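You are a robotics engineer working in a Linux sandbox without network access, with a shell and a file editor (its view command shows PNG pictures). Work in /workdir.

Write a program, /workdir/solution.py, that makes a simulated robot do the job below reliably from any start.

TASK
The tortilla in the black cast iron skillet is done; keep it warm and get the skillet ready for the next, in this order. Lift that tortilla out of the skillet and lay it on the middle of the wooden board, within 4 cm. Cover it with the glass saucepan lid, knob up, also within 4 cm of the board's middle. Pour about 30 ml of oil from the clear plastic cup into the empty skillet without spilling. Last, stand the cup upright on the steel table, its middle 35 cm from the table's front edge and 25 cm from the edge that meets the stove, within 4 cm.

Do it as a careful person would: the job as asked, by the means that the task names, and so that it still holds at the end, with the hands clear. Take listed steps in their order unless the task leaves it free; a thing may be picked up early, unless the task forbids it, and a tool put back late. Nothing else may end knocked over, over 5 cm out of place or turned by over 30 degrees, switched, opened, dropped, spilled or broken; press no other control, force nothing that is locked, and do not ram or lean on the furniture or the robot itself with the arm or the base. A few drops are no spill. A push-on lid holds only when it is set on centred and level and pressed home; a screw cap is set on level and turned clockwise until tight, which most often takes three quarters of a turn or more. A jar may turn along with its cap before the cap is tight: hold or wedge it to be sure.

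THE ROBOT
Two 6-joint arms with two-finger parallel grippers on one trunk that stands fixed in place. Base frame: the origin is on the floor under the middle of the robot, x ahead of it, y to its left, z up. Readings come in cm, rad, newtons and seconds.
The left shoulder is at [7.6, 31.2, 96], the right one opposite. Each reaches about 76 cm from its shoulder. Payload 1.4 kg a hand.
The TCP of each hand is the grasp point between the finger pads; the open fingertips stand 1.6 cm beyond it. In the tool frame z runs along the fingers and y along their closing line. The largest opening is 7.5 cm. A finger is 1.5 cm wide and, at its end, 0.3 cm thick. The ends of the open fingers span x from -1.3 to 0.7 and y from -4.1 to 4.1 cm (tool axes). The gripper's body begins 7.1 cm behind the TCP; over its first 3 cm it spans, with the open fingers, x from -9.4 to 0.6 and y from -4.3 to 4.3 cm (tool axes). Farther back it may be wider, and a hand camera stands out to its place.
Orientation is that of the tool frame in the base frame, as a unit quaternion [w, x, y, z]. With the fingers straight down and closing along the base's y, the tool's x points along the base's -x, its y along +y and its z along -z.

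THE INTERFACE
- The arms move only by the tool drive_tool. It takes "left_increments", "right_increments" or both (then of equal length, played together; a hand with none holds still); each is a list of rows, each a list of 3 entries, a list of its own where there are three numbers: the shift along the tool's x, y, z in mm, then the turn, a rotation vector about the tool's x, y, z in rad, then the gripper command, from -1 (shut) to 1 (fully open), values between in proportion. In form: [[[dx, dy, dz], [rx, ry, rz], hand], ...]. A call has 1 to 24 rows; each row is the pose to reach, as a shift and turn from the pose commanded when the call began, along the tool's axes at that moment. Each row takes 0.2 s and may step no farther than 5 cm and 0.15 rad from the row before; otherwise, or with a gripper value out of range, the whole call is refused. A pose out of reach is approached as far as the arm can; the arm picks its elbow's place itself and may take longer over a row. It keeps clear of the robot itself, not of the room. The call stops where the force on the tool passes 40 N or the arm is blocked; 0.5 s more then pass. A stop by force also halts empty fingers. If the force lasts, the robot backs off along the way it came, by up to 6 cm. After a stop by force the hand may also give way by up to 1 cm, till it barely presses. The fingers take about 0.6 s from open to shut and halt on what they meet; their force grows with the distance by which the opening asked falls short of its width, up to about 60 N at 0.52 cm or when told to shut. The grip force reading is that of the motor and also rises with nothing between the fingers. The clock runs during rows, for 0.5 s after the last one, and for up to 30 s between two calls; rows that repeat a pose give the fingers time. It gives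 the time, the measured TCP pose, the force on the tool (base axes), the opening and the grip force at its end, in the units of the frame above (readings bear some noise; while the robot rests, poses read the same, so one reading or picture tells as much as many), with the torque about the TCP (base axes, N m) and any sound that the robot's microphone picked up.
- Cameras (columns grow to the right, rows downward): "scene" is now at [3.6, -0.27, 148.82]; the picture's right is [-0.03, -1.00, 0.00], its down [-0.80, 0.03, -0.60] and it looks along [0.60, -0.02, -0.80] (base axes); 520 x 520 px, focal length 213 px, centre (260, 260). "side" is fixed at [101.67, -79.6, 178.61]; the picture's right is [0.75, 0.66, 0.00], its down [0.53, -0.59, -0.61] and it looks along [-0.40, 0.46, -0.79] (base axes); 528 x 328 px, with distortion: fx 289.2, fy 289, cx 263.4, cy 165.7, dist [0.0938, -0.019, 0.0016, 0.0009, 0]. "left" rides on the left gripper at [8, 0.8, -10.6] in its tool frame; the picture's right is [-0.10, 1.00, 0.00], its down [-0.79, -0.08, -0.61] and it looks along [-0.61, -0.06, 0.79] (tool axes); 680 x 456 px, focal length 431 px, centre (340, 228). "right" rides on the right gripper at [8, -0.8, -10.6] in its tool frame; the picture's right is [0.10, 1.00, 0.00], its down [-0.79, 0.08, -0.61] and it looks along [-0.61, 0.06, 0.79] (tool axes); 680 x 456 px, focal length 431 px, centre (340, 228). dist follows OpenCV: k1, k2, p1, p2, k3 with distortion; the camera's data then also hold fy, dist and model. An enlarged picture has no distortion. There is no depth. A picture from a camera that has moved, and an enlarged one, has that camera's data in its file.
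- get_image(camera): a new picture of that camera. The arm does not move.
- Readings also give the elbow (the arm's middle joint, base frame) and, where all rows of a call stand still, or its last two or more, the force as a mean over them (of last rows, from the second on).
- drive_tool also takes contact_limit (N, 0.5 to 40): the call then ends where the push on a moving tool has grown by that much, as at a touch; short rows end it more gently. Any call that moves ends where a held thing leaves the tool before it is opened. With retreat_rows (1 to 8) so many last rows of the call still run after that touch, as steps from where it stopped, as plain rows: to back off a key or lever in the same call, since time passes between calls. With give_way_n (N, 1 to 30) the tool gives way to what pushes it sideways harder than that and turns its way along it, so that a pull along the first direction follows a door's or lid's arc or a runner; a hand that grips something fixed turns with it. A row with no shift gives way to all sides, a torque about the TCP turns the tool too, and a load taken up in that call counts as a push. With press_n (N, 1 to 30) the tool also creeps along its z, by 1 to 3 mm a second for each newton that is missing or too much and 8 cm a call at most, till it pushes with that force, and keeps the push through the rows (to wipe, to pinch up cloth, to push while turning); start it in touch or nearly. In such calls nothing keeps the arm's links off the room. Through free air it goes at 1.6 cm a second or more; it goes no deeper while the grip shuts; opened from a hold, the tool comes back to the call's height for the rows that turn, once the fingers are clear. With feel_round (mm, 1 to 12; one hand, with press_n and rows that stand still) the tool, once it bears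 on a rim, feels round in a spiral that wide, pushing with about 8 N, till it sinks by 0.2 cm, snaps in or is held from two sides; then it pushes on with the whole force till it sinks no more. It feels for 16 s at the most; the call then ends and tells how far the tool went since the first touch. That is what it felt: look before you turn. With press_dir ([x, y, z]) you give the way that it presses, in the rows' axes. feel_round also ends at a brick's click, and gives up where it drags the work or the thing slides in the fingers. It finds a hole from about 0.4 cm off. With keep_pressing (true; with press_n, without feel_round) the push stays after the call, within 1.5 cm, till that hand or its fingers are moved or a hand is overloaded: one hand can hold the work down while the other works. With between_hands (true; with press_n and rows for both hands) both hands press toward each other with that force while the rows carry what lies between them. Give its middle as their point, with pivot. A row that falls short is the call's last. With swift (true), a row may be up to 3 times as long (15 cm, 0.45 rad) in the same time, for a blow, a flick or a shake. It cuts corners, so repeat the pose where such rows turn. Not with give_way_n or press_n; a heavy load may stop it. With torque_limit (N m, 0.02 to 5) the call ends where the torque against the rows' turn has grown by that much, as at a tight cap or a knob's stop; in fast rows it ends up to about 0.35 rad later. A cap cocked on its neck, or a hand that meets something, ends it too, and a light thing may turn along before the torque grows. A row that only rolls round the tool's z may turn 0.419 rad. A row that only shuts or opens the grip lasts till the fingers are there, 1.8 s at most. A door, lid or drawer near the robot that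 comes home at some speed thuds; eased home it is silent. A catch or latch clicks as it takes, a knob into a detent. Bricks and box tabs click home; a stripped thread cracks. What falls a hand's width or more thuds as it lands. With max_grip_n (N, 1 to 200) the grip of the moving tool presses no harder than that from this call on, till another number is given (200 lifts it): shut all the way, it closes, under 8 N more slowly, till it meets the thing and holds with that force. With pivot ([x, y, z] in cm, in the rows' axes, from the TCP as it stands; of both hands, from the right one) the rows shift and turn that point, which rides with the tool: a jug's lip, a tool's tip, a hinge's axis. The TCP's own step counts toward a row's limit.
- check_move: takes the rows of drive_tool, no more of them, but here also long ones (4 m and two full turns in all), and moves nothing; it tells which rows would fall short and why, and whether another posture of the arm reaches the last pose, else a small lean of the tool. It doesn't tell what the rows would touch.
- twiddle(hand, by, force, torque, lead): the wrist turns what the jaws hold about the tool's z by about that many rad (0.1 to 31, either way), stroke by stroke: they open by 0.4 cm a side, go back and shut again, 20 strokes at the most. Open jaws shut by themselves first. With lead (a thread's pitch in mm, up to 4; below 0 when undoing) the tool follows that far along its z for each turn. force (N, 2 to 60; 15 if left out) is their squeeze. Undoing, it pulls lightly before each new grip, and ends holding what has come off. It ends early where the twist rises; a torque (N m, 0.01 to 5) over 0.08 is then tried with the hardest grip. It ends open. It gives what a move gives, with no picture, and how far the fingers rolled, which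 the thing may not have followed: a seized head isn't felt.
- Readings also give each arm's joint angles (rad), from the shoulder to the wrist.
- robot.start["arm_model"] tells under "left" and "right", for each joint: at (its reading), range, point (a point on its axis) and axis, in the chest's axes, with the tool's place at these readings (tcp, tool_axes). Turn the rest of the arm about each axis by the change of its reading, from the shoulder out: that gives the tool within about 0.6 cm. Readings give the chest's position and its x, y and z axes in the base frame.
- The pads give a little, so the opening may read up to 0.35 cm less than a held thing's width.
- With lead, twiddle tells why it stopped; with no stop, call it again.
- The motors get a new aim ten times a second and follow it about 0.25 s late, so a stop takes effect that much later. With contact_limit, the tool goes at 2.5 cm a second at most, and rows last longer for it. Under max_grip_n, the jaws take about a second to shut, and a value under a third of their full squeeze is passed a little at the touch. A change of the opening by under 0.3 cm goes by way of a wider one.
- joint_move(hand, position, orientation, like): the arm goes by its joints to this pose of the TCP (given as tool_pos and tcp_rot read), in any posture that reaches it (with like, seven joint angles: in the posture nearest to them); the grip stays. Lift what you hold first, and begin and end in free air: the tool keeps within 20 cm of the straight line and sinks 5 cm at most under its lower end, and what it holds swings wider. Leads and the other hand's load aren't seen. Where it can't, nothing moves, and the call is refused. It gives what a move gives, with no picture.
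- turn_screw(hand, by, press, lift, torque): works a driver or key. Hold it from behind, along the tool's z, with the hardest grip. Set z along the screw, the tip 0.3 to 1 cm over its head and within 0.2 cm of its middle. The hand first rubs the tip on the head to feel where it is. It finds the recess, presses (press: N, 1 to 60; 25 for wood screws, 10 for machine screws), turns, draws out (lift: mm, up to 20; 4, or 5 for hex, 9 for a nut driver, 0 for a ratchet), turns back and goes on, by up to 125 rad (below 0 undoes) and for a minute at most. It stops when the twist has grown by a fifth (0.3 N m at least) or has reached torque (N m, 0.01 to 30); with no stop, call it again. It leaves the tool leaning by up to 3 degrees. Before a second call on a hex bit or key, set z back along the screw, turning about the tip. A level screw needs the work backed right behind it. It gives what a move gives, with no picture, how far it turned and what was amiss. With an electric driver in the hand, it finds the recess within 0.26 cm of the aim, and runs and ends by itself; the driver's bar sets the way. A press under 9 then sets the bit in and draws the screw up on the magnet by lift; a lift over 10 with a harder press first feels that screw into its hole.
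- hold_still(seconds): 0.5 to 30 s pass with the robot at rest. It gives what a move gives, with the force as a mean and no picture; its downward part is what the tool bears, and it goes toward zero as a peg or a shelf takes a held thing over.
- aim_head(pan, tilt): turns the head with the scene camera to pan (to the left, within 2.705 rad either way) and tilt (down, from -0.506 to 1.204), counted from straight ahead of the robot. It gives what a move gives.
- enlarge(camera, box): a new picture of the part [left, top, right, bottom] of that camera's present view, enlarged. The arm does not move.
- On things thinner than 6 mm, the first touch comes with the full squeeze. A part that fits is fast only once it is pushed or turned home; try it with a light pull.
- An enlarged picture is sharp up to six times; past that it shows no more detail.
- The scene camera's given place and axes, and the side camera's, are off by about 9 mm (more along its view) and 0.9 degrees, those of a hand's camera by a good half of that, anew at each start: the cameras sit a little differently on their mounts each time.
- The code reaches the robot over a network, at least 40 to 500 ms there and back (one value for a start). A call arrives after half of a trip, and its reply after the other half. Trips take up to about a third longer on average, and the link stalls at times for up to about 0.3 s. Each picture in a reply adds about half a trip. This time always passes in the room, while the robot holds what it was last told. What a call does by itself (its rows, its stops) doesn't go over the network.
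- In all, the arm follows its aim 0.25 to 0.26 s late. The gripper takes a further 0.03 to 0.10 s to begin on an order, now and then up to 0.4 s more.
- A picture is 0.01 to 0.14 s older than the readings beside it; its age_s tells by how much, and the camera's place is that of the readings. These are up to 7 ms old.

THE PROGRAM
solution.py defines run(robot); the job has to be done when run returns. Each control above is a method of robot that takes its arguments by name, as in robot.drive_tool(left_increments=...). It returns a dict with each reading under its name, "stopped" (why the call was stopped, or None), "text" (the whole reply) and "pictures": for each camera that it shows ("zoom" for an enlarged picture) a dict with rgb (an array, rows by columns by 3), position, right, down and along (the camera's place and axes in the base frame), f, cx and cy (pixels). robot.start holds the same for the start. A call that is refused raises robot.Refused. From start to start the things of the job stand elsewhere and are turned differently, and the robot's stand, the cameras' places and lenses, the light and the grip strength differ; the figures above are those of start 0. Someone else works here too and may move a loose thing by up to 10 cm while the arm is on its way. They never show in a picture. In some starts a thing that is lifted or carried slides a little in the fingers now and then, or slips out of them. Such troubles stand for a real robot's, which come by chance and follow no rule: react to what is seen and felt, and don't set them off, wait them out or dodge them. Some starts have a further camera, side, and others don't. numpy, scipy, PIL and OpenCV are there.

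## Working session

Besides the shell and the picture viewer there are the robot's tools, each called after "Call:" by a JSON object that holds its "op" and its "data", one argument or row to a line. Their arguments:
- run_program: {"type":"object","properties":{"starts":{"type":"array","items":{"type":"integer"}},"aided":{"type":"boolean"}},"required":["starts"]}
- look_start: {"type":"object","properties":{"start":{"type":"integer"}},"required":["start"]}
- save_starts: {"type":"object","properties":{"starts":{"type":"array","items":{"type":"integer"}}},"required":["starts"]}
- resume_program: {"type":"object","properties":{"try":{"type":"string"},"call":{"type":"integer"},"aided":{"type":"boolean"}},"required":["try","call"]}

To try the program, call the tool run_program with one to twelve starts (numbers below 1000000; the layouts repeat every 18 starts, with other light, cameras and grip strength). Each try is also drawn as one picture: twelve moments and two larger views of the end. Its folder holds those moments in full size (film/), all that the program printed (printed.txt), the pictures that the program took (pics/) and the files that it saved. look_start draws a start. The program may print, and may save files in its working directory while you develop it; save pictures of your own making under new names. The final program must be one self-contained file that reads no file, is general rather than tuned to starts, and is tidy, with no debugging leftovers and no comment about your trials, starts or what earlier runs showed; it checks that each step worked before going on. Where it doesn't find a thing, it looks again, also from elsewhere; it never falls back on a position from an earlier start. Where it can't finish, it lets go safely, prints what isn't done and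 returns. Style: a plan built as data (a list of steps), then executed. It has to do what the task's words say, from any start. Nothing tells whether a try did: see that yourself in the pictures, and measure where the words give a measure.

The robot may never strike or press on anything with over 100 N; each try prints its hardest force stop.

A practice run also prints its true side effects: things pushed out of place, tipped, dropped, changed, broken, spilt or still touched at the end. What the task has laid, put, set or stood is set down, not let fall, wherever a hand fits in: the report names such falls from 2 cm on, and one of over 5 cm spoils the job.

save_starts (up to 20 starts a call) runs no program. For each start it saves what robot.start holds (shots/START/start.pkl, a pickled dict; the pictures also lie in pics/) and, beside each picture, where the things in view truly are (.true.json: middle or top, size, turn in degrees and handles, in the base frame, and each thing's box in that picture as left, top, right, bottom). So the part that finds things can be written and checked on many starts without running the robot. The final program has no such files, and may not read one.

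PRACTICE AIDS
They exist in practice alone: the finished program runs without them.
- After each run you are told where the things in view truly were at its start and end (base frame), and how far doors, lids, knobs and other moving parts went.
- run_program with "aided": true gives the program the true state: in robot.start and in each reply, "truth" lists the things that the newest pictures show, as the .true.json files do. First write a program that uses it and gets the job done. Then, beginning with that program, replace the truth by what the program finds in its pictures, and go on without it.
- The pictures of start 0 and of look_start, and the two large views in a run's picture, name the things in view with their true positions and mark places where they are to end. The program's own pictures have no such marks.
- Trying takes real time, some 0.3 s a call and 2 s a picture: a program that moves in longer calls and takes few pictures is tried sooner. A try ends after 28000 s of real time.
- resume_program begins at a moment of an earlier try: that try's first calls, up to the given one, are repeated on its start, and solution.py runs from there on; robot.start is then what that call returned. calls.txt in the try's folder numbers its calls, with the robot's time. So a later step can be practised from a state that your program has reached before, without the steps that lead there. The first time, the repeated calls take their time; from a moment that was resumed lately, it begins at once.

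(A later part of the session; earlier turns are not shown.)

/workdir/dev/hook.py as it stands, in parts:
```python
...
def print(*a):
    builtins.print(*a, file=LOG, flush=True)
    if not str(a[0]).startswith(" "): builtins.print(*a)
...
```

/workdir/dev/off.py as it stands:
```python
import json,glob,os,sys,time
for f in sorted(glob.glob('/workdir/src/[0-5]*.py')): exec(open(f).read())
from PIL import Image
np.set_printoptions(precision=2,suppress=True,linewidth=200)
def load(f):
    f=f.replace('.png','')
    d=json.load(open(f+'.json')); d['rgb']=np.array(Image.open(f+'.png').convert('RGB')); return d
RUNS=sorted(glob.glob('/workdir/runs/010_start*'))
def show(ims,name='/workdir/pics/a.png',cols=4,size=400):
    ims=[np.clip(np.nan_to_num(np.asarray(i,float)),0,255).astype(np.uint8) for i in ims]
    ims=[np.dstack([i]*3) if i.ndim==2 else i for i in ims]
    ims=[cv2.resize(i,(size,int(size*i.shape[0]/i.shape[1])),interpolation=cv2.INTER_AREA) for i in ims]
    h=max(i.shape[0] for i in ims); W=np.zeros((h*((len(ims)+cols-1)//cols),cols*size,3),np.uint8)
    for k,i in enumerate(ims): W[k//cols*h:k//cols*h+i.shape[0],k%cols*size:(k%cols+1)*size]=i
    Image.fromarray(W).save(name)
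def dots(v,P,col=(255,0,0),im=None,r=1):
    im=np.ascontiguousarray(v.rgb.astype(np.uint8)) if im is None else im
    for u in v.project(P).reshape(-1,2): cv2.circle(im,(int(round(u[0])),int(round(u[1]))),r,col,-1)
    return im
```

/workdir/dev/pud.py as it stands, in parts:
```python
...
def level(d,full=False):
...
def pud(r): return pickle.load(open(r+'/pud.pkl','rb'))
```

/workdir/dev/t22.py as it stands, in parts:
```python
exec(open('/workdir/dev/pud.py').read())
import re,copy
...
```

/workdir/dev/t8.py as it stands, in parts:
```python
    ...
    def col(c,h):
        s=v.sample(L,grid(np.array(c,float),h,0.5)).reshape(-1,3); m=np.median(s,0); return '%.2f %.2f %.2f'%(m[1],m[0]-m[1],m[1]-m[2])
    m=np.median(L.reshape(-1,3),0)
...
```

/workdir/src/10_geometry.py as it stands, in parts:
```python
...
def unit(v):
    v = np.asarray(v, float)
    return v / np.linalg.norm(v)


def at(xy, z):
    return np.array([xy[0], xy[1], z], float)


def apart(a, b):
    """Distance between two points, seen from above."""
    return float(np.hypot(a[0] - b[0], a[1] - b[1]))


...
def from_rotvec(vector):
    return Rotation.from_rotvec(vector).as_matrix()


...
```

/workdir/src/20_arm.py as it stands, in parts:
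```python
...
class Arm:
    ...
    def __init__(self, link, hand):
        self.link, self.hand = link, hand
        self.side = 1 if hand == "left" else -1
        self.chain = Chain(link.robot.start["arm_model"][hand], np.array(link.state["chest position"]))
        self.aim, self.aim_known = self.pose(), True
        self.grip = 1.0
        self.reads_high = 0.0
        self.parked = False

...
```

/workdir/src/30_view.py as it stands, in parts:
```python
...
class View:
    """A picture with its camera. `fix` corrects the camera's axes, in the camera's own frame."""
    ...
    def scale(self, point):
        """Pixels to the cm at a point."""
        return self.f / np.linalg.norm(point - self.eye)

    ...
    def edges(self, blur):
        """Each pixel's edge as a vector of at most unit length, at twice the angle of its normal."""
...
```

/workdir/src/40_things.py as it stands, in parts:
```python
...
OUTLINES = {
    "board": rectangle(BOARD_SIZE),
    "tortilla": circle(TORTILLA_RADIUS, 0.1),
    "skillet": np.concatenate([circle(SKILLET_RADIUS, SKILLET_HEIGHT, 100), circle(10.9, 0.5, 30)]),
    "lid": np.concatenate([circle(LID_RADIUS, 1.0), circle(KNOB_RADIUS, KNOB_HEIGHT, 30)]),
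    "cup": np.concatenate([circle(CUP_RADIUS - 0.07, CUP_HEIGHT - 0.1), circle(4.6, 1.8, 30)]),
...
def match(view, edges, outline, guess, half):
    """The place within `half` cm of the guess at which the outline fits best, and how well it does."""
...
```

View /tmp/ends028.png

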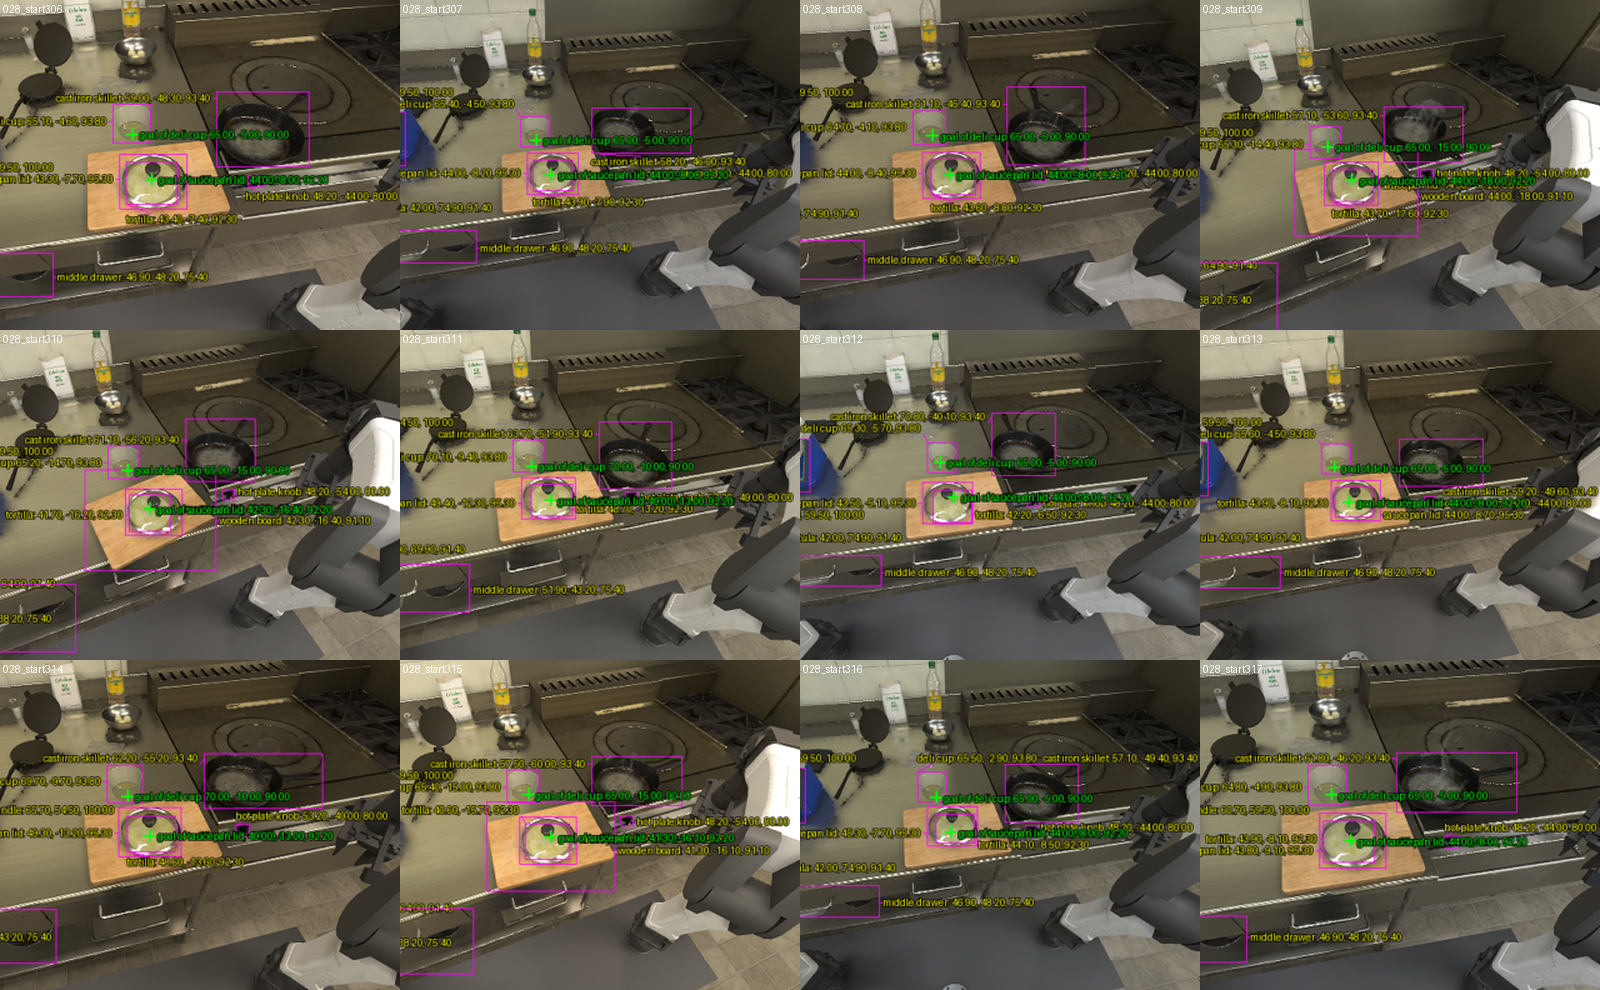

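```bash
cd /workdir; cat > dev/t13.py <<'E'
exec(open('/workdir/dev/pud.py').read())
def cup_pics(r, near):
    out=[]
    for f in sorted(glob.glob(r+'/pics/*_zoom.png')):
        d=json.load(open(f[:-4]+'.json')); eye=np.array(d['position']); al=np.array(d['along'])
        hit=eye+al*(92.5-eye[2])/al[2]
        half=d['cx']/d['f']*np.linalg.norm(hit-eye)
        if apart(hit,near)<5 and half<13.5: out.append(f)
    return out
def gauge(f,near):
    v=View(load(f)); e=v.edges(max(0.8,0.08*v.scale(at(near,92.5))))
    c,s=match(v,e,OUTLINES['cup'],at(near,90.0),4.5)
    true=at(near,90.0)
    seen,tr=unit(c-v.eye)@v.axes,unit(true-v.eye)@v.axes
    v=View(load(f),from_rotvec(np.cross(seen,tr)))
    c,s=match(v,e,OUTLINES['cup'],true,1.5)
    return level(dict(rgb=v.rgb,eye=v.eye,axes=v.axes,f=v.f,middle=v.middle,cup=c),True),s
def report(run,T):
    for n,(board,cup0,goal,tort,lid,cup1) in T.items():
        r=glob.glob(f'/workdir/runs/{run}_start{n}')[0]
        f0,f1=cup_pics(r,cup0)[0],cup_pics(r,cup1)[-1]
        (a,s0),(b,s1)=gauge(f0,cup0),gauge(f1,cup1)
        ml=(a[0]-b[0])*np.pi*((a[1]+b[1])/2*5.68/a[2])**2
        print(n,'tortilla %.1f lid %.1f lid-tortilla %.1f cup %.1f'%(apart(tort,board),apart(lid,board),apart(lid,tort),apart(cup1,goal)),
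              '| level %.2f -> %.2f = %.0f ml'%(a[0],b[0],ml),f0[-12:-9],f1[-12:-9],'%.2f %.2f'%(s0,s1),'|',open(r+'/printed.txt').read().strip().split('\n')[-1][:30])
E
cat > /tmp/r028.py <<'E'
exec(open('/workdir/dev/t13.py').read())
A,B,C=(65,-5),(65,-15),(70,-10)
report('028',{
306:((44,-8),(68.1,-8.7),A,(43.4,-7.4),(43.3,-7.7),(65.1,-4.6)),
307:((44,-8),(64.7,-4.2),A,(43.9,-7.9),(44.0,-8.2),(65.4,-4.5)),
308:((44,-8),(71.0,-17.1),A,(43.6,-8.8),(44.0,-8.4),(64.7,-4.1)),
309:((44,-18),(73.6,-27.7),B,(43.7,-17.6),(44.6,-17.2),(65.3,-14.4)),
310:((42.3,-16.4),(73.6,-23.5),B,(41.7,-16.2),(41.2,-17.7),(65.2,-14.7)),
311:((49,-13),(72.7,-14.9),C,(48.7,-13.2),(49.4,-12.3),(70.1,-9.4)),
312:((44,-8),(74.2,-20.5),A,(42.2,-6.5),(43.5,-5.1),(65.3,-5.7)),
313:((44,-8),(67.4,-7.4),A,(43.9,-8.1),(44.0,-8.7),(65.6,-4.5)),
314:((49,-13),(75.0,-23.5),C,(48.6,-13.6),(49.3,-13.2),(69.7,-9.7)),
315:((41.3,-16.1),(71.8,-30.2),B,(40.6,-15.7),(40.6,-16.0),(65.4,-15.0)),
316:((44,-8),(70.3,-12.4),A,(44.1,-8.5),(45.3,-7.7),(65.5,-2.9)),
317:((44,-8),(69.1,-11.9),A,(43.9,-8.1),(43.8,-9.1),(64.8,-4.9)),
})
E
python3 /tmp/r028.py
```

```text
306 tortilla 0.8 lid 0.8 lid-tortilla 0.3 cup 0.4 | level 2.26 -> 1.78 = 31 ml 035 274 0.83 0.78 | Done, with about 31 ml of oil 
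307 tortilla 0.1 lid 0.2 lid-tortilla 0.3 cup 0.6 | level 2.27 -> 1.81 = 30 ml 035 259 0.86 0.84 | Done, with about 29 ml of oil 
308 tortilla 0.9 lid 0.4 lid-tortilla 0.6 cup 0.9 | level 2.26 -> 1.77 = 32 ml 035 252 0.86 0.77 | Done, with about 32 ml of oil Traceback (most recent call last):
  File "/tmp/r028.py", line 3, in <module>
    report('028',{
    ~~~~~~^^^^^^^^
    306:((44,-8),(68.1,-8.7),A,(43.4,-7.4),(43.3,-7.7),(65.1,-4.6)),
    ^^^^^^^^^^^^^^^^^^^^^^^^^^^^^^^^^^^^^^^^^^^^^^^^^^^^^^^^^^^^^^^^
    ...<10 lines>...
    317:((44,-8),(69.1,-11.9),A,(43.9,-8.1),(43.8,-9.1),(64.8,-4.9)),
    ^^^^^^^^^^^^^^^^^^^^^^^^^^^^^^^^^^^^^^^^^^^^^^^^^^^^^^^^^^^^^^^^^
    })
    ^^
  File "<string>", line 21, in report
IndexError: list index out of range
```

```bash
cd /workdir; sed -i 's/apart(hit,near)<5 and half<13.5/apart(hit,near)<8 and half<13.5/' dev/t13.py; python3 /tmp/r028.py 2>&1 | tail -14
```

```text
306 tortilla 0.8 lid 0.8 lid-tortilla 0.3 cup 0.4 | level 2.26 -> 1.78 = 31 ml 035 274 0.83 0.78 | Done, with about 31 ml of oil 
307 tortilla 0.1 lid 0.2 lid-tortilla 0.3 cup 0.6 | level 2.27 -> 1.81 = 30 ml 035 259 0.86 0.84 | Done, with about 29 ml of oil 
308 tortilla 0.9 lid 0.4 lid-tortilla 0.6 cup 0.9 | level 2.26 -> 1.77 = 32 ml 035 252 0.86 0.77 | Done, with about 32 ml of oil 
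309 tortilla 0.5 lid 1.0 lid-tortilla 1.0 cup 0.7 | level 2.24 -> 1.74 = 33 ml 033 256 0.83 0.81 | Done, with about 33 ml of oil 
310 tortilla 0.6 lid 1.7 lid-tortilla 1.6 cup 0.4 | level 2.26 -> 1.81 = 30 ml 033 253 0.84 0.84 | Done, with about 31 ml of oil 
311 tortilla 0.4 lid 0.8 lid-tortilla 1.1 cup 0.6 | level 2.28 -> 1.81 = 30 ml 038 268 0.84 0.79 | Done, with about 30 ml of oil 
312 tortilla 2.3 lid 2.9 lid-tortilla 1.9 cup 0.8 | level 2.34 -> 1.90 = 28 ml 035 261 0.83 0.77 | Done, with about 31 ml of oil 
313 tortilla 0.1 lid 0.7 lid-tortilla 0.6 cup 0.8 | level 2.48 -> 2.01 = 31 ml 035 270 0.71 0.62 | Done, with about 33 ml of oil 
314 tortilla 0.7 lid 0.4 lid-tortilla 0.8 cup 0.4 | level 2.27 -> 1.81 = 31 ml 038 315 0.83 0.75 | Done, with about 32 ml of oil 
315 tortilla 0.8 lid 0.7 lid-tortilla 0.3 cup 0.4 | level 2.29 -> 1.85 = 29 ml 033 264 0.85 0.84 | Done, with about 31 ml of oil 
316 tortilla 0.5 lid 1.3 lid-tortilla 1.4 cup 2.2 | level 2.30 -> 1.82 = 31 ml 035 261 0.88 0.78 | Done, with about 31 ml of oil 
317 tortilla 0.1 lid 1.1 lid-tortilla 1.0 cup 0.2 | level 2.28 -> 1.79 = 32 ml 038 256 0.85 0.80 | Done, with about 32 ml of oil 
```

Call:
{"op": "run_program", "data": {
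  "starts": [318,319,320,321,322,323,5011,77123,240517,613002,850446,999031],
  "aided": false
}}

```text
start 318: the program ran to its end; ended at 336 s after 228 calls; force stops 0; side effects: none; picture: runs/029_start318/film.png
truly, at the start (base frame, cm): tortilla middle [63.5, -43.5, 90.6], its own corners [[56.5, -44.4, 90.6], [64.3, -50.4, 90.6], [70.5, -42.7, 90.6], [62.7, -36.6, 90.6]], 100% lying open; board top [44.0, -8.0, 92.2], turned -90.0 degrees; saucepan lid middle [39.1, 26.0, 92.9], turned -179.0 degrees; deli cup middle [70.4, -14.7, 93.8], turned 18.0 degrees; cast iron skillet middle [57.0, -44.0, 93.4], turned -172.0 degrees; steel table top [70.0, 48.1, 90.0], turned -90.0 degrees; hot plate knob middle [48.2, -44.0, 80.0], turned to 180.0 degrees (shut 0.0, open 180.0); wooden board middle [44.0, -8.0, 91.1], turned -90.0 degrees; middle drawer middle [46.9, 48.2, 75.4], slid to 0.0 (shut 0.0, open 38.0); cooler handle middle [60.7, 59.5, 100.0], turned to 112.0 degrees (shut 112.0, open 0.0); offset spatula middle [42.0, 74.9, 91.4], turned -90.0 degrees; right drawer middle [46.9, 0.9, 75.4], slid to 0.0 (shut 0.0, open 38.0)
truly, at the end (base frame, cm): tortilla middle [43.3, -8.9, 92.3], its own corners [[38.9, -14.4, 92.3], [48.7, -13.3, 92.3], [47.8, -3.5, 92.3], [37.9, -4.5, 92.3]], 100% lying open; board top [44.0, -8.0, 92.2], turned -90.0 degrees; saucepan lid middle [44.2, -7.9, 95.3], turned 142.0 degrees; deli cup middle [65.4, -3.8, 93.8], turned 62.0 degrees; cast iron skillet middle [57.0, -44.0, 93.4], turned -172.0 degrees; steel table top [70.0, 48.1, 90.0], turned -90.0 degrees; hot plate knob middle [48.2, -44.0, 80.0], turned to 180.0 degrees (shut 0.0, open 180.0); middle drawer middle [46.9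, 48.2, 75.4], slid to 0.0 (shut 0.0, open 38.0); offset spatula middle [42.0, 74.9, 91.4], turned -90.0 degrees; cooler handle middle [60.7, 59.5, 100.0], turned to 112.0 degrees (shut 112.0, open 0.0)
truly, parts that move: hot plate knob turns from 0 (shut) to 180 (open) degrees: 180 at the start, 180 to 180 on the way, 180 at the end; middle drawer slides from 0 (shut) to 380 (open) mm: 0 at the start, 0 to 0 on the way, 0 at the end; cooler handle turns from 112 (shut) to 0 (open) degrees: 112 at the start, 112 to 112 on the way, 112 at the end; right drawer slides from 0 (shut) to 380 (open) mm: 0 at the start, 0 to 0 on the way, 0 at the end; press lever turns from 0 (shut) to 183 (open) degrees: 183 at the start, 183 to 183 on the way, 183 at the end; cooler lid turns from 0 (shut) to 108 (open) degrees: -0 at the start, -0 to -0 on the way, -0 at the end
Done, with about 31 ml of oil in the skillet.

start 319: the program ran to its end; ended at 359 s after 238 calls; force stops 0; side effects: none; picture: runs/029_start319/film.png
truly, at the start (base frame, cm): tortilla middle [55.7, -41.3, 90.6], its own corners [[62.7, -41.9, 90.6], [56.3, -34.4, 90.6], [48.7, -40.7, 90.6], [55.1, -48.3, 90.6]], 100% lying open; board top [44.0, -8.0, 92.2], turned -90.0 degrees; saucepan lid middle [42.8, 24.4, 92.9], turned -127.0 degrees; deli cup middle [68.5, -15.0, 93.8], turned 0.0 degrees; cast iron skillet middle [62.2, -42.2, 93.4], turned -4.0 degrees; steel table top [70.0, 48.1, 90.0], turned -90.0 degrees; hot plate knob middle [48.2, -44.0, 80.0], turned to 180.0 degrees (shut 0.0, open 180.0); wooden board middle [44.0, -8.0, 91.1], turned -90.0 degrees; middle drawer middle [46.9, 48.2, 75.4], slid to 0.0 (shut 0.0, open 38.0); cooler handle middle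 [60.7, 59.5, 100.0], turned to 112.0 degrees (shut 112.0, open 0.0); offset spatula middle [42.0, 74.9, 91.4], turned -90.0 degrees; right drawer middle [46.9, 0.9, 75.4], slid to 0.0 (shut 0.0, open 38.0)
truly, at the end (base frame, cm): tortilla middle [44.0, -8.0, 92.3], its own corners [[49.3, -3.4, 92.3], [39.5, -2.8, 92.3], [38.6, -12.6, 92.3], [48.5, -13.3, 92.3]], 100% lying open; board top [44.0, -8.0, 92.2], turned -90.0 degrees; saucepan lid middle [44.5, -7.5, 95.3], turned -163.0 degrees; deli cup middle [66.5, -4.3, 93.8], turned 34.0 degrees; cast iron skillet middle [62.2, -42.2, 93.4], turned -4.0 degrees; steel table top [70.0, 48.1, 90.0], turned -90.0 degrees; hot plate knob middle [48.2, -44.0, 80.0], turned to 180.0 degrees (shut 0.0, open 180.0); middle drawer middle [46.9, 48.2, 75.4], slid to 0.0 (shut 0.0, open 38.0); offset spatula middle [42.0, 74.9, 91.4], turned -90.0 degrees; cooler handle middle [60.7, 59.5, 100.0], turned to 112.0 degrees (shut 112.0, open 0.0)
truly, parts that move: hot plate knob turns from 0 (shut) to 180 (open) degrees: 180 at the start, 180 to 180 on the way, 180 at the end; middle drawer slides from 0 (shut) to 380 (open) mm: 0 at the start, 0 to 0 on the way, 0 at the end; cooler handle turns from 112 (shut) to 0 (open) degrees: 112 at the start, 112 to 112 on the way, 112 at the end; right drawer slides from 0 (shut) to 380 (open) mm: 0 at the start, 0 to 0 on the way, 0 at the end; press lever turns from 0 (shut) to 183 (open) degrees: 183 at the start, 183 to 183 on the way, 183 at the end; cooler lid turns from 0 (shut) to 108 (open) degrees: -0 at the start, -0 to -0 on the way, -0 at the end
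Done, with about 31 ml of oil in the skillet.

start 320: the program ran to its end; ended at 324 s after 232 calls; force stops 0; side effects: none; picture: runs/029_start320/film.png
truly, at the start (base frame, cm): tortilla middle [54.7, -51.6, 90.6], its own corners [[59.5, -56.7, 90.6], [59.8, -46.9, 90.6], [49.9, -46.4, 90.6], [49.6, -56.3, 90.6]], 100% lying open; board top [44.0, -18.0, 92.2], turned -90.0 degrees; saucepan lid middle [43.9, 17.2, 92.9], turned -92.0 degrees; deli cup middle [76.9, -29.7, 93.8], turned -17.0 degrees; cast iron skillet middle [59.0, -56.6, 93.4], turned -46.0 degrees; steel table top [70.0, 38.1, 90.0], turned -90.0 degrees; middle drawer middle [46.9, 38.2, 75.4], slid to 0.0 (shut 0.0, open 38.0); hot plate knob middle [48.2, -54.0, 80.0], turned to 180.0 degrees (shut 0.0, open 180.0); cooler handle middle [60.7, 49.5, 100.0], turned to 112.0 degrees (shut 112.0, open 0.0); wooden board middle [44.0, -18.0, 91.1], turned -90.0 degrees; offset spatula middle [42.0, 64.9, 91.4], turned -90.0 degrees; cooler lid middle [70.3, 49.5, 107.8], turned to -0.0 degrees (shut 0.0, open 108.0); beach cooler middle [70.5, 49.5, 98.2], turned -90.0 degrees
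truly, at the end (base frame, cm): tortilla middle [43.7, -17.9, 92.3], its own corners [[50.7, -18.8, 92.3], [44.7, -11.0, 92.3], [36.7, -16.9, 92.3], [42.8, -24.8, 92.3]], 100% lying open; board top [44.0, -18.0, 92.2], turned -90.0 degrees; saucepan lid middle [44.1, -17.9, 95.3], turned -125.0 degrees; deli cup middle [65.1, -14.9, 93.8], turned -49.0 degrees; cast iron skillet middle [59.0, -56.6, 93.4], turned -46.0 degrees; steel table top [70.0, 38.1, 90.0], turned -90.0 degrees; offset spatula middle [42.0, 64.9, 91.4], turned -90.0 degrees; hot plate knob middle [48.2, -54.0, 80.0], turned to 180.0 degrees (shut 0.0, open 180.0); cooler handle middle [60.7, 49.5, 100.0], turned to 112.0 degrees (shut 112.0, open 0.0); middle drawer middle [46.9, 38.2, 75.4], slid to 0.0 (shut 0.0, open 38.0); wooden board middle [44.0, -18.0, 91.1], turned -90.0 degrees
truly, parts that move: middle drawer slides from 0 (shut) to 380 (open) mm: 0 at the start, 0 to 0 on the way, 0 at the end; hot plate knob turns from 0 (shut) to 180 (open) degrees: 180 at the start, 180 to 180 on the way, 180 at the end; cooler handle turns from 112 (shut) to 0 (open) degrees: 112 at the start, 112 to 112 on the way, 112 at the end; cooler lid turns from 0 (shut) to 108 (open) degrees: -0 at the start, -0 to -0 on the way, -0 at the end; right drawer slides from 0 (shut) to 380 (open) mm: 0 at the start, 0 to 0 on the way, 0 at the end; press lever turns from 0 (shut) to 183 (open) degrees: 183 at the start, 183 to 183 on the way, 183 at the end
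Done, with about 33 ml of oil in the skillet.

start 321: the program ran to its end; ended at 366 s after 232 calls; force stops 0; side effects: none; picture: runs/029_start321/film.png
truly, at the start (base frame, cm): tortilla middle [57.8, -40.6, 90.6], its own corners [[64.8, -40.8, 90.6], [57.9, -33.7, 90.6], [50.7, -40.5, 90.6], [57.6, -47.6, 90.6]], 100% lying open; board top [44.0, -8.0, 92.2], turned -90.0 degrees; saucepan lid middle [44.0, 21.0, 92.9], turned -90.0 degrees; deli cup middle [65.0, -15.0, 93.8], turned -90.0 degrees; cast iron skillet middle [64.3, -41.0, 93.4], turned 0.0 degrees; steel table top [70.0, 48.1, 90.0], turned -90.0 degrees; hot plate knob middle [48.2, -44.0, 80.0], turned to 180.0 degrees (shut 0.0, open 180.0); wooden board middle [44.0, -8.0, 91.1], turned -90.0 degrees; middle drawer middle [46.9, 48.2, 75.4], slid to 0.0 (shut 0.0, open 38.0); cooler handle middle [60.7, 59.5, 100.0], turned to 112.0 degrees (shut 112.0, open 0.0); offset spatula middle [42.0, 74.9, 91.4], turned -90.0 degrees; right drawer middle [46.9, 0.9, 75.4], slid to 0.0 (shut 0.0, open 38.0)
truly, at the end (base frame, cm): tortilla middle [43.2, -7.7, 92.3], its own corners [[48.2, -2.7, 92.3], [38.4, -2.8, 92.3], [38.2, -12.6, 92.3], [48.1, -12.7, 92.3]], 100% lying open; board top [44.0, -8.0, 92.2], turned -90.0 degrees; saucepan lid middle [43.0, -8.6, 95.3], turned -122.0 degrees; deli cup middle [65.9, -3.8, 93.8], turned -56.0 degrees; cast iron skillet middle [64.3, -41.0, 93.4], turned 0.0 degrees; steel table top [70.0, 48.1, 90.0], turned -90.0 degrees; hot plate knob middle [48.2, -44.0, 80.0], turned to 180.0 degrees (shut 0.0, open 180.0); offset spatula middle [42.0, 74.9, 91.4], turned -90.0 degrees; middle drawer middle [46.9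, 48.2, 75.4], slid to 0.0 (shut 0.0, open 38.0); cooler handle middle [60.7, 59.5, 100.0], turned to 112.0 degrees (shut 112.0, open 0.0)
truly, parts that move: hot plate knob turns from 0 (shut) to 180 (open) degrees: 180 at the start, 180 to 180 on the way, 180 at the end; middle drawer slides from 0 (shut) to 380 (open) mm: 0 at the start, 0 to 0 on the way, 0 at the end; cooler handle turns from 112 (shut) to 0 (open) degrees: 112 at the start, 112 to 112 on the way, 112 at the end; right drawer slides from 0 (shut) to 380 (open) mm: 0 at the start, 0 to 0 on the way, 0 at the end; press lever turns from 0 (shut) to 183 (open) degrees: 183 at the start, 183 to 183 on the way, 183 at the end; cooler lid turns from 0 (shut) to 108 (open) degrees: -0 at the start, -0 to -0 on the way, -0 at the end
Done, with about 30 ml of oil in the skillet.

start 322: the program ran to its end; ended at 336 s after 225 calls; force stops 0; side effects: none; picture: runs/029_start322/film.png
truly, at the start (base frame, cm): tortilla middle [61.8, -39.8, 90.6], its own corners [[61.8, -46.9, 90.6], [68.7, -39.9, 90.6], [61.8, -32.8, 90.6], [54.8, -39.8, 90.6]], 100% lying open; board top [44.0, -8.0, 92.2], turned -90.0 degrees; saucepan lid middle [48.3, 32.3, 92.9], turned 12.0 degrees; deli cup middle [69.9, -16.5, 93.8], turned -87.0 degrees; cast iron skillet middle [61.6, -46.4, 93.4], turned -89.0 degrees; steel table top [70.0, 48.1, 90.0], turned -90.0 degrees; hot plate knob middle [48.2, -44.0, 80.0], turned to 180.0 degrees (shut 0.0, open 180.0); wooden board middle [44.0, -8.0, 91.1], turned -90.0 degrees; middle drawer middle [46.9, 48.2, 75.4], slid to 0.0 (shut 0.0, open 38.0); cooler handle middle [60.7, 59.5, 100.0], turned to 112.0 degrees (shut 112.0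, open 0.0); offset spatula middle [42.0, 74.9, 91.4], turned -90.0 degrees; right drawer middle [46.9, 0.9, 75.4], slid to 0.0 (shut 0.0, open 38.0)
truly, at the end (base frame, cm): tortilla middle [42.4, -7.6, 92.3], its own corners [[47.2, -12.7, 92.3], [47.4, -2.9, 92.3], [37.6, -2.4, 92.3], [37.3, -12.4, 92.3]], 100% lying open; board top [44.0, -8.0, 92.2], turned -90.0 degrees; saucepan lid middle [43.2, -6.9, 95.3], turned -36.0 degrees; deli cup middle [64.9, -5.2, 93.8], turned -70.0 degrees; cast iron skillet middle [61.6, -46.4, 93.4], turned -89.0 degrees; steel table top [70.0, 48.1, 90.0], turned -90.0 degrees; hot plate knob middle [48.2, -44.0, 80.0], turned to 180.0 degrees (shut 0.0, open 180.0); middle drawer middle [46.9, 48.2, 75.4], slid to 0.0 (shut 0.0, open 38.0); offset spatula middle [42.0, 74.9, 91.4], turned -90.0 degrees; cooler handle middle [60.7, 59.5, 100.0], turned to 112.0 degrees (shut 112.0, open 0.0)
truly, parts that move: hot plate knob turns from 0 (shut) to 180 (open) degrees: 180 at the start, 180 to 180 on the way, 180 at the end; middle drawer slides from 0 (shut) to 380 (open) mm: 0 at the start, 0 to 0 on the way, 0 at the end; cooler handle turns from 112 (shut) to 0 (open) degrees: 112 at the start, 112 to 112 on the way, 112 at the end; right drawer slides from 0 (shut) to 380 (open) mm: 0 at the start, 0 to 0 on the way, 0 at the end; press lever turns from 0 (shut) to 183 (open) degrees: 183 at the start, 183 to 183 on the way, 183 at the end; cooler lid turns from 0 (shut) to 108 (open) degrees: -0 at the start, -0 to -0 on the way, -0 at the end
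Done, with about 31 ml of oil in the skillet.

start 323: the program ran to its end; ended at 317 s after 247 calls; force stops 0; side effects: none; picture: runs/029_start323/film.png
truly, at the start (base frame, cm): tortilla middle [57.8, -40.6, 90.6], its own corners [[64.8, -40.8, 90.6], [57.9, -33.7, 90.6], [50.7, -40.5, 90.6], [57.6, -47.6, 90.6]], 100% lying open; board top [44.0, -8.0, 92.2], turned -90.0 degrees; saucepan lid middle [44.0, 21.0, 92.9], turned -90.0 degrees; deli cup middle [65.0, -15.0, 93.8], turned -90.0 degrees; cast iron skillet middle [64.3, -41.0, 93.4], turned 0.0 degrees; steel table top [70.0, 48.1, 90.0], turned -90.0 degrees; hot plate knob middle [48.2, -44.0, 80.0], turned to 180.0 degrees (shut 0.0, open 180.0); wooden board middle [44.0, -8.0, 91.1], turned -90.0 degrees; middle drawer middle [46.9, 48.2, 75.4], slid to 0.0 (shut 0.0, open 38.0); cooler handle middle [60.7, 59.5, 100.0], turned to 112.0 degrees (shut 112.0, open 0.0); offset spatula middle [42.0, 74.9, 91.4], turned -90.0 degrees; right drawer middle [46.9, 0.9, 75.4], slid to 0.0 (shut 0.0, open 38.0)
truly, at the end (base frame, cm): tortilla middle [42.4, -6.7, 92.3], its own corners [[47.9, -2.3, 92.3], [38.1, -1.3, 92.3], [36.9, -11.1, 92.3], [46.7, -12.2, 92.3]], 100% lying open; board top [44.0, -8.0, 92.2], turned -90.0 degrees; saucepan lid middle [42.9, -7.8, 95.3], turned -121.0 degrees; deli cup middle [65.5, -5.4, 93.8], turned -60.0 degrees; cast iron skillet middle [64.3, -41.0, 93.4], turned 0.0 degrees; steel table top [70.0, 48.1, 90.0], turned -90.0 degrees; hot plate knob middle [48.2, -44.0, 80.0], turned to 180.0 degrees (shut 0.0, open 180.0); offset spatula middle [42.0, 74.9, 91.4], turned -90.0 degrees; middle drawer middle [46.9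, 48.2, 75.4], slid to 0.0 (shut 0.0, open 38.0); cooler handle middle [60.7, 59.5, 100.0], turned to 112.0 degrees (shut 112.0, open 0.0)
truly, parts that move: hot plate knob turns from 0 (shut) to 180 (open) degrees: 180 at the start, 180 to 180 on the way, 180 at the end; middle drawer slides from 0 (shut) to 380 (open) mm: 0 at the start, 0 to 0 on the way, 0 at the end; cooler handle turns from 112 (shut) to 0 (open) degrees: 112 at the start, 112 to 112 on the way, 112 at the end; right drawer slides from 0 (shut) to 380 (open) mm: 0 at the start, 0 to 0 on the way, 0 at the end; press lever turns from 0 (shut) to 183 (open) degrees: 183 at the start, 183 to 183 on the way, 183 at the end; cooler lid turns from 0 (shut) to 108 (open) degrees: -0 at the start, -0 to -0 on the way, -0 at the end
Done, with about 31 ml of oil in the skillet.

start 5011: the program ran to its end; ended at 332 s after 240 calls; force stops 0; side effects: none; picture: runs/029_start5011/film.png
truly, at the start (base frame, cm): tortilla middle [58.2, -43.1, 90.6], its own corners [[59.5, -50.0, 90.6], [65.0, -41.8, 90.6], [56.9, -36.2, 90.6], [51.3, -44.4, 90.6]], 100% lying open; board top [44.0, -8.0, 92.2], turned -90.0 degrees; saucepan lid middle [40.6, 30.8, 92.9], turned -113.0 degrees; deli cup middle [67.4, -7.4, 93.8], turned 73.0 degrees; cast iron skillet middle [59.2, -49.6, 93.4], turned -78.0 degrees; steel table top [70.0, 48.1, 90.0], turned -90.0 degrees; hot plate knob middle [48.2, -44.0, 80.0], turned to 180.0 degrees (shut 0.0, open 180.0); wooden board middle [44.0, -8.0, 91.1], turned -90.0 degrees; middle drawer middle [46.9, 48.2, 75.4], slid to 0.0 (shut 0.0, open 38.0); cooler handle middle [60.7, 59.5, 100.0], turned to 112.0 degrees (shut 112.0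, open 0.0); offset spatula middle [42.0, 74.9, 91.4], turned -90.0 degrees; right drawer middle [46.9, 0.9, 75.4], slid to 0.0 (shut 0.0, open 38.0)
truly, at the end (base frame, cm): tortilla middle [43.8, -7.9, 92.3], its own corners [[49.6, -11.8, 92.3], [47.6, -2.2, 92.3], [37.9, -4.0, 92.3], [39.9, -13.8, 92.3]], 100% lying open; board top [44.0, -8.0, 92.2], turned -90.0 degrees; saucepan lid middle [44.1, -8.7, 95.3], turned -161.0 degrees; deli cup middle [65.8, -2.6, 93.8], turned 115.0 degrees; cast iron skillet middle [59.2, -49.6, 93.4], turned -78.0 degrees; steel table top [70.0, 48.1, 90.0], turned -90.0 degrees; hot plate knob middle [48.2, -44.0, 80.0], turned to 180.0 degrees (shut 0.0, open 180.0); offset spatula middle [42.0, 74.9, 91.4], turned -90.0 degrees; middle drawer middle [46.9, 48.2, 75.4], slid to 0.0 (shut 0.0, open 38.0); cooler handle middle [60.7, 59.5, 100.0], turned to 112.0 degrees (shut 112.0, open 0.0)
truly, parts that move: hot plate knob turns from 0 (shut) to 180 (open) degrees: 180 at the start, 180 to 180 on the way, 180 at the end; middle drawer slides from 0 (shut) to 380 (open) mm: 0 at the start, 0 to 0 on the way, 0 at the end; cooler handle turns from 112 (shut) to 0 (open) degrees: 112 at the start, 112 to 112 on the way, 112 at the end; right drawer slides from 0 (shut) to 380 (open) mm: 0 at the start, 0 to 0 on the way, 0 at the end; press lever turns from 0 (shut) to 183 (open) degrees: 183 at the start, 183 to 183 on the way, 183 at the end; cooler lid turns from 0 (shut) to 108 (open) degrees: -0 at the start, -0 to -0 on the way, -0 at the end
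Done, with about 33 ml of oil in the skillet.

start 77123: the program ran to its end; ended at 304 s after 218 calls; force stops 0; side effects: none; picture: runs/029_start77123/film.png
truly, at the start (base frame, cm): tortilla middle [62.7, -39.7, 90.6], its own corners [[62.0, -46.7, 90.6], [69.6, -40.3, 90.6], [63.4, -32.6, 90.6], [55.7, -39.0, 90.6]], 100% lying open; board top [44.0, -8.0, 92.2], turned -90.0 degrees; saucepan lid middle [47.5, 27.9, 92.9], turned 59.0 degrees; deli cup middle [69.1, -11.9, 93.8], turned -111.0 degrees; cast iron skillet middle [61.8, -46.2, 93.4], turned -95.0 degrees; steel table top [70.0, 48.1, 90.0], turned -90.0 degrees; hot plate knob middle [48.2, -44.0, 80.0], turned to 180.0 degrees (shut 0.0, open 180.0); wooden board middle [44.0, -8.0, 91.1], turned -90.0 degrees; middle drawer middle [46.9, 48.2, 75.4], slid to 0.0 (shut 0.0, open 38.0); cooler handle middle [60.7, 59.5, 100.0], turned to 112.0 degrees (shut 112.0, open 0.0); offset spatula middle [42.0, 74.9, 91.4], turned -90.0 degrees; right drawer middle [46.9, 0.9, 75.4], slid to 0.0 (shut 0.0, open 38.0)
truly, at the end (base frame, cm): tortilla middle [43.0, -8.2, 92.3], its own corners [[47.6, -13.5, 92.3], [48.2, -3.7, 92.3], [38.4, -2.9, 92.3], [37.7, -12.8, 92.3]], 100% lying open; board top [44.0, -8.0, 92.2], turned -90.0 degrees; saucepan lid middle [42.8, -9.0, 95.3], turned 16.0 degrees; deli cup middle [65.7, -4.3, 93.8], turned -90.0 degrees; cast iron skillet middle [61.8, -46.2, 93.4], turned -94.0 degrees; steel table top [70.0, 48.1, 90.0], turned -90.0 degrees; hot plate knob middle [48.2, -44.0, 80.0], turned to 180.0 degrees (shut 0.0, open 180.0); offset spatula middle [42.0, 74.9, 91.4], turned -90.0 degrees; middle drawer middle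 [46.9, 48.2, 75.4], slid to 0.0 (shut 0.0, open 38.0); cooler handle middle [60.7, 59.5, 100.0], turned to 112.0 degrees (shut 112.0, open 0.0)
truly, parts that move: hot plate knob turns from 0 (shut) to 180 (open) degrees: 180 at the start, 180 to 180 on the way, 180 at the end; middle drawer slides from 0 (shut) to 380 (open) mm: 0 at the start, 0 to 0 on the way, 0 at the end; cooler handle turns from 112 (shut) to 0 (open) degrees: 112 at the start, 112 to 112 on the way, 112 at the end; right drawer slides from 0 (shut) to 380 (open) mm: 0 at the start, 0 to 0 on the way, 0 at the end; press lever turns from 0 (shut) to 183 (open) degrees: 183 at the start, 183 to 183 on the way, 183 at the end; cooler lid turns from 0 (shut) to 108 (open) degrees: -0 at the start, -0 to -0 on the way, -0 at the end
Done, with about 30 ml of oil in the skillet.

start 240517: the program ran to its end; ended at 388 s after 250 calls; force stops 0; side effects: none; picture: runs/029_start240517/film.png
truly, at the start (base frame, cm): tortilla middle [62.6, -41.2, 90.6], its own corners [[58.1, -46.5, 90.6], [67.9, -45.6, 90.6], [67.2, -35.8, 90.6], [57.3, -36.6, 90.6]], 100% lying open; board top [44.0, -8.0, 92.2], turned -90.0 degrees; saucepan lid middle [37.8, 25.0, 92.9], turned 76.0 degrees; deli cup middle [64.7, -4.2, 93.8], turned -100.0 degrees; cast iron skillet middle [58.2, -46.0, 93.4], turned -129.0 degrees; steel table top [70.0, 48.1, 90.0], turned -90.0 degrees; hot plate knob middle [48.2, -44.0, 80.0], turned to 180.0 degrees (shut 0.0, open 180.0); wooden board middle [44.0, -8.0, 91.1], turned -90.0 degrees; middle drawer middle [46.9, 48.2, 75.4], slid to 0.0 (shut 0.0, open 38.0); cooler handle middle [60.7, 59.5, 100.0], turned to 112.0 degrees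 (shut 112.0, open 0.0); offset spatula middle [42.0, 74.9, 91.4], turned -90.0 degrees; right drawer middle [46.9, 0.9, 75.4], slid to 0.0 (shut 0.0, open 38.0)
truly, at the end (base frame, cm): tortilla middle [43.4, -7.3, 92.3], its own corners [[44.1, -14.3, 92.3], [50.3, -6.6, 92.3], [42.7, -0.3, 92.3], [36.4, -8.1, 92.3]], 100% lying open; board top [44.0, -8.0, 92.2], turned -90.0 degrees; saucepan lid middle [43.9, -8.3, 95.3], turned 38.0 degrees; deli cup middle [65.6, -4.2, 93.8], turned -93.0 degrees; cast iron skillet middle [58.2, -46.0, 93.4], turned -129.0 degrees; steel table top [70.0, 48.1, 90.0], turned -90.0 degrees; hot plate knob middle [48.2, -44.0, 80.0], turned to 180.0 degrees (shut 0.0, open 180.0); offset spatula middle [42.0, 74.9, 91.4], turned -90.0 degrees; middle drawer middle [46.9, 48.2, 75.4], slid to 0.0 (shut 0.0, open 38.0); cooler handle middle [60.7, 59.5, 100.0], turned to 112.0 degrees (shut 112.0, open 0.0)
truly, parts that move: hot plate knob turns from 0 (shut) to 180 (open) degrees: 180 at the start, 180 to 180 on the way, 180 at the end; middle drawer slides from 0 (shut) to 380 (open) mm: 0 at the start, 0 to 0 on the way, 0 at the end; cooler handle turns from 112 (shut) to 0 (open) degrees: 112 at the start, 112 to 112 on the way, 112 at the end; right drawer slides from 0 (shut) to 380 (open) mm: 0 at the start, 0 to 0 on the way, 0 at the end; press lever turns from 0 (shut) to 183 (open) degrees: 183 at the start, 183 to 183 on the way, 183 at the end; cooler lid turns from 0 (shut) to 108 (open) degrees: -0 at the start, -0 to -0 on the way, -0 at the end
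Done, with about 31 ml of oil in the skillet.

start 613002: the program ran to its end; ended at 335 s after 238 calls; force stops 0; side effects: none; picture: runs/029_start613002/film.png
truly, at the start (base frame, cm): tortilla middle [63.5, -43.5, 90.6], its own corners [[56.5, -44.4, 90.6], [64.3, -50.4, 90.6], [70.5, -42.7, 90.6], [62.7, -36.6, 90.6]], 100% lying open; board top [44.0, -8.0, 92.2], turned -90.0 degrees; saucepan lid middle [39.1, 26.0, 92.9], turned -179.0 degrees; deli cup middle [70.4, -14.7, 93.8], turned 18.0 degrees; cast iron skillet middle [57.0, -44.0, 93.4], turned -172.0 degrees; steel table top [70.0, 48.1, 90.0], turned -90.0 degrees; hot plate knob middle [48.2, -44.0, 80.0], turned to 180.0 degrees (shut 0.0, open 180.0); wooden board middle [44.0, -8.0, 91.1], turned -90.0 degrees; middle drawer middle [46.9, 48.2, 75.4], slid to 0.0 (shut 0.0, open 38.0); cooler handle middle [60.7, 59.5, 100.0], turned to 112.0 degrees (shut 112.0, open 0.0); offset spatula middle [42.0, 74.9, 91.4], turned -90.0 degrees; right drawer middle [46.9, 0.9, 75.4], slid to 0.0 (shut 0.0, open 38.0)
truly, at the end (base frame, cm): tortilla middle [43.6, -8.9, 92.3], its own corners [[39.7, -14.7, 92.3], [49.3, -12.7, 92.3], [47.5, -3.0, 92.3], [37.7, -5.0, 92.3]], 100% lying open; board top [44.0, -8.0, 92.2], turned -90.0 degrees; saucepan lid middle [44.5, -7.7, 95.3], turned 142.0 degrees; deli cup middle [66.0, -3.8, 93.8], turned 51.0 degrees; cast iron skillet middle [57.0, -44.0, 93.4], turned -172.0 degrees; steel table top [70.0, 48.1, 90.0], turned -90.0 degrees; hot plate knob middle [48.2, -44.0, 80.0], turned to 180.0 degrees (shut 0.0, open 180.0); middle drawer middle [46.9, 48.2, 75.4], slid to 0.0 (shut 0.0, open 38.0); offset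 spatula middle [42.0, 74.9, 91.4], turned -90.0 degrees; cooler handle middle [60.7, 59.5, 100.0], turned to 112.0 degrees (shut 112.0, open 0.0)
truly, parts that move: hot plate knob turns from 0 (shut) to 180 (open) degrees: 180 at the start, 180 to 180 on the way, 180 at the end; middle drawer slides from 0 (shut) to 380 (open) mm: 0 at the start, 0 to 0 on the way, 0 at the end; cooler handle turns from 112 (shut) to 0 (open) degrees: 112 at the start, 112 to 112 on the way, 112 at the end; right drawer slides from 0 (shut) to 380 (open) mm: 0 at the start, 0 to 0 on the way, 0 at the end; press lever turns from 0 (shut) to 183 (open) degrees: 183 at the start, 183 to 183 on the way, 183 at the end; cooler lid turns from 0 (shut) to 108 (open) degrees: -0 at the start, -0 to -0 on the way, -0 at the end
Done, with about 30 ml of oil in the skillet.

start 850446: the program ran to its end; ended at 302 s after 230 calls; force stops 0; side effects: none; picture: runs/029_start850446/film.png
truly, at the start (base frame, cm): tortilla middle [56.0, -42.5, 90.6], its own corners [[59.5, -48.6, 90.6], [62.0, -39.1, 90.6], [52.5, -36.4, 90.6], [49.9, -46.0, 90.6]], 100% lying open; board top [44.0, -8.0, 92.2], turned -90.0 degrees; saucepan lid middle [44.1, 29.1, 92.9], turned 1.0 degrees; deli cup middle [68.1, -8.7, 93.8], turned 8.0 degrees; cast iron skillet middle [59.0, -48.3, 93.4], turned -59.0 degrees; steel table top [70.0, 48.1, 90.0], turned -90.0 degrees; hot plate knob middle [48.2, -44.0, 80.0], turned to 180.0 degrees (shut 0.0, open 180.0); wooden board middle [44.0, -8.0, 91.1], turned -90.0 degrees; middle drawer middle [46.9, 48.2, 75.4], slid to 0.0 (shut 0.0, open 38.0); cooler handle middle [60.7, 59.5, 100.0], turned to 112.0 degrees (shut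 112.0, open 0.0); offset spatula middle [42.0, 74.9, 91.4], turned -90.0 degrees; right drawer middle [46.9, 0.9, 75.4], slid to 0.0 (shut 0.0, open 38.0)
truly, at the end (base frame, cm): tortilla middle [43.3, -7.3, 92.3], its own corners [[50.2, -8.8, 92.3], [44.7, -0.6, 92.3], [36.4, -5.9, 92.3], [41.9, -14.2, 92.3]], 100% lying open; board top [44.0, -8.0, 92.2], turned -90.0 degrees; saucepan lid middle [43.8, -8.1, 95.3], turned -42.0 degrees; deli cup middle [65.1, -4.7, 93.8], turned 34.0 degrees; cast iron skillet middle [59.0, -48.3, 93.4], turned -59.0 degrees; steel table top [70.0, 48.1, 90.0], turned -90.0 degrees; hot plate knob middle [48.2, -44.0, 80.0], turned to 180.0 degrees (shut 0.0, open 180.0); offset spatula middle [42.0, 74.9, 91.4], turned -90.0 degrees; middle drawer middle [46.9, 48.2, 75.4], slid to 0.0 (shut 0.0, open 38.0); cooler handle middle [60.7, 59.5, 100.0], turned to 112.0 degrees (shut 112.0, open 0.0)
truly, parts that move: hot plate knob turns from 0 (shut) to 180 (open) degrees: 180 at the start, 180 to 180 on the way, 180 at the end; middle drawer slides from 0 (shut) to 380 (open) mm: 0 at the start, 0 to 0 on the way, 0 at the end; cooler handle turns from 112 (shut) to 0 (open) degrees: 112 at the start, 112 to 112 on the way, 112 at the end; right drawer slides from 0 (shut) to 380 (open) mm: 0 at the start, 0 to 0 on the way, 0 at the end; press lever turns from 0 (shut) to 183 (open) degrees: 183 at the start, 183 to 183 on the way, 183 at the end; cooler lid turns from 0 (shut) to 108 (open) degrees: -0 at the start, -0 to -0 on the way, -0 at the end
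Done, with about 31 ml of oil in the skillet.

start 999031: the program ran to its end; ended at 358 s after 246 calls; force stops 0; side effects: none; picture: runs/029_start999031/film.png
truly, at the start (base frame, cm): tortilla middle [55.7, -41.3, 90.6], its own corners [[62.7, -41.9, 90.6], [56.3, -34.4, 90.6], [48.7, -40.7, 90.6], [55.1, -48.3, 90.6]], 100% lying open; board top [44.0, -8.0, 92.2], turned -90.0 degrees; saucepan lid middle [42.8, 24.4, 92.9], turned -127.0 degrees; deli cup middle [68.5, -15.0, 93.8], turned 0.0 degrees; cast iron skillet middle [62.2, -42.2, 93.4], turned -4.0 degrees; steel table top [70.0, 48.1, 90.0], turned -90.0 degrees; hot plate knob middle [48.2, -44.0, 80.0], turned to 180.0 degrees (shut 0.0, open 180.0); wooden board middle [44.0, -8.0, 91.1], turned -90.0 degrees; middle drawer middle [46.9, 48.2, 75.4], slid to 0.0 (shut 0.0, open 38.0); cooler handle middle [60.7, 59.5, 100.0], turned to 112.0 degrees (shut 112.0, open 0.0); offset spatula middle [42.0, 74.9, 91.4], turned -90.0 degrees; right drawer middle [46.9, 0.9, 75.4], slid to 0.0 (shut 0.0, open 38.0)
truly, at the end (base frame, cm): tortilla middle [43.7, -7.2, 92.3], its own corners [[48.9, -2.4, 92.3], [39.0, -2.2, 92.3], [38.6, -12.0, 92.3], [48.5, -12.4, 92.3]], 100% lying open; board top [44.0, -8.0, 92.2], turned -90.0 degrees; saucepan lid middle [43.9, -6.9, 95.3], turned -159.0 degrees; deli cup middle [65.7, -4.4, 93.8], turned 29.0 degrees; cast iron skillet middle [62.2, -42.2, 93.4], turned -4.0 degrees; steel table top [70.0, 48.1, 90.0], turned -90.0 degrees; hot plate knob middle [48.2, -44.0, 80.0], turned to 180.0 degrees (shut 0.0, open 180.0); middle drawer middle [46.9, 48.2, 75.4], slid to 0.0 (shut 0.0, open 38.0); offset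 spatula middle [42.0, 74.9, 91.4], turned -90.0 degrees; cooler handle middle [60.7, 59.5, 100.0], turned to 112.0 degrees (shut 112.0, open 0.0)
truly, parts that move: hot plate knob turns from 0 (shut) to 180 (open) degrees: 180 at the start, 180 to 180 on the way, 180 at the end; middle drawer slides from 0 (shut) to 380 (open) mm: 0 at the start, 0 to 0 on the way, 0 at the end; cooler handle turns from 112 (shut) to 0 (open) degrees: 112 at the start, 112 to 112 on the way, 112 at the end; right drawer slides from 0 (shut) to 380 (open) mm: 0 at the start, 0 to 0 on the way, 0 at the end; press lever turns from 0 (shut) to 183 (open) degrees: 183 at the start, 183 to 183 on the way, 183 at the end; cooler lid turns from 0 (shut) to 108 (open) degrees: -0 at the start, -0 to -0 on the way, -0 at the end
Done, with about 36 ml of oil in the skillet.
```

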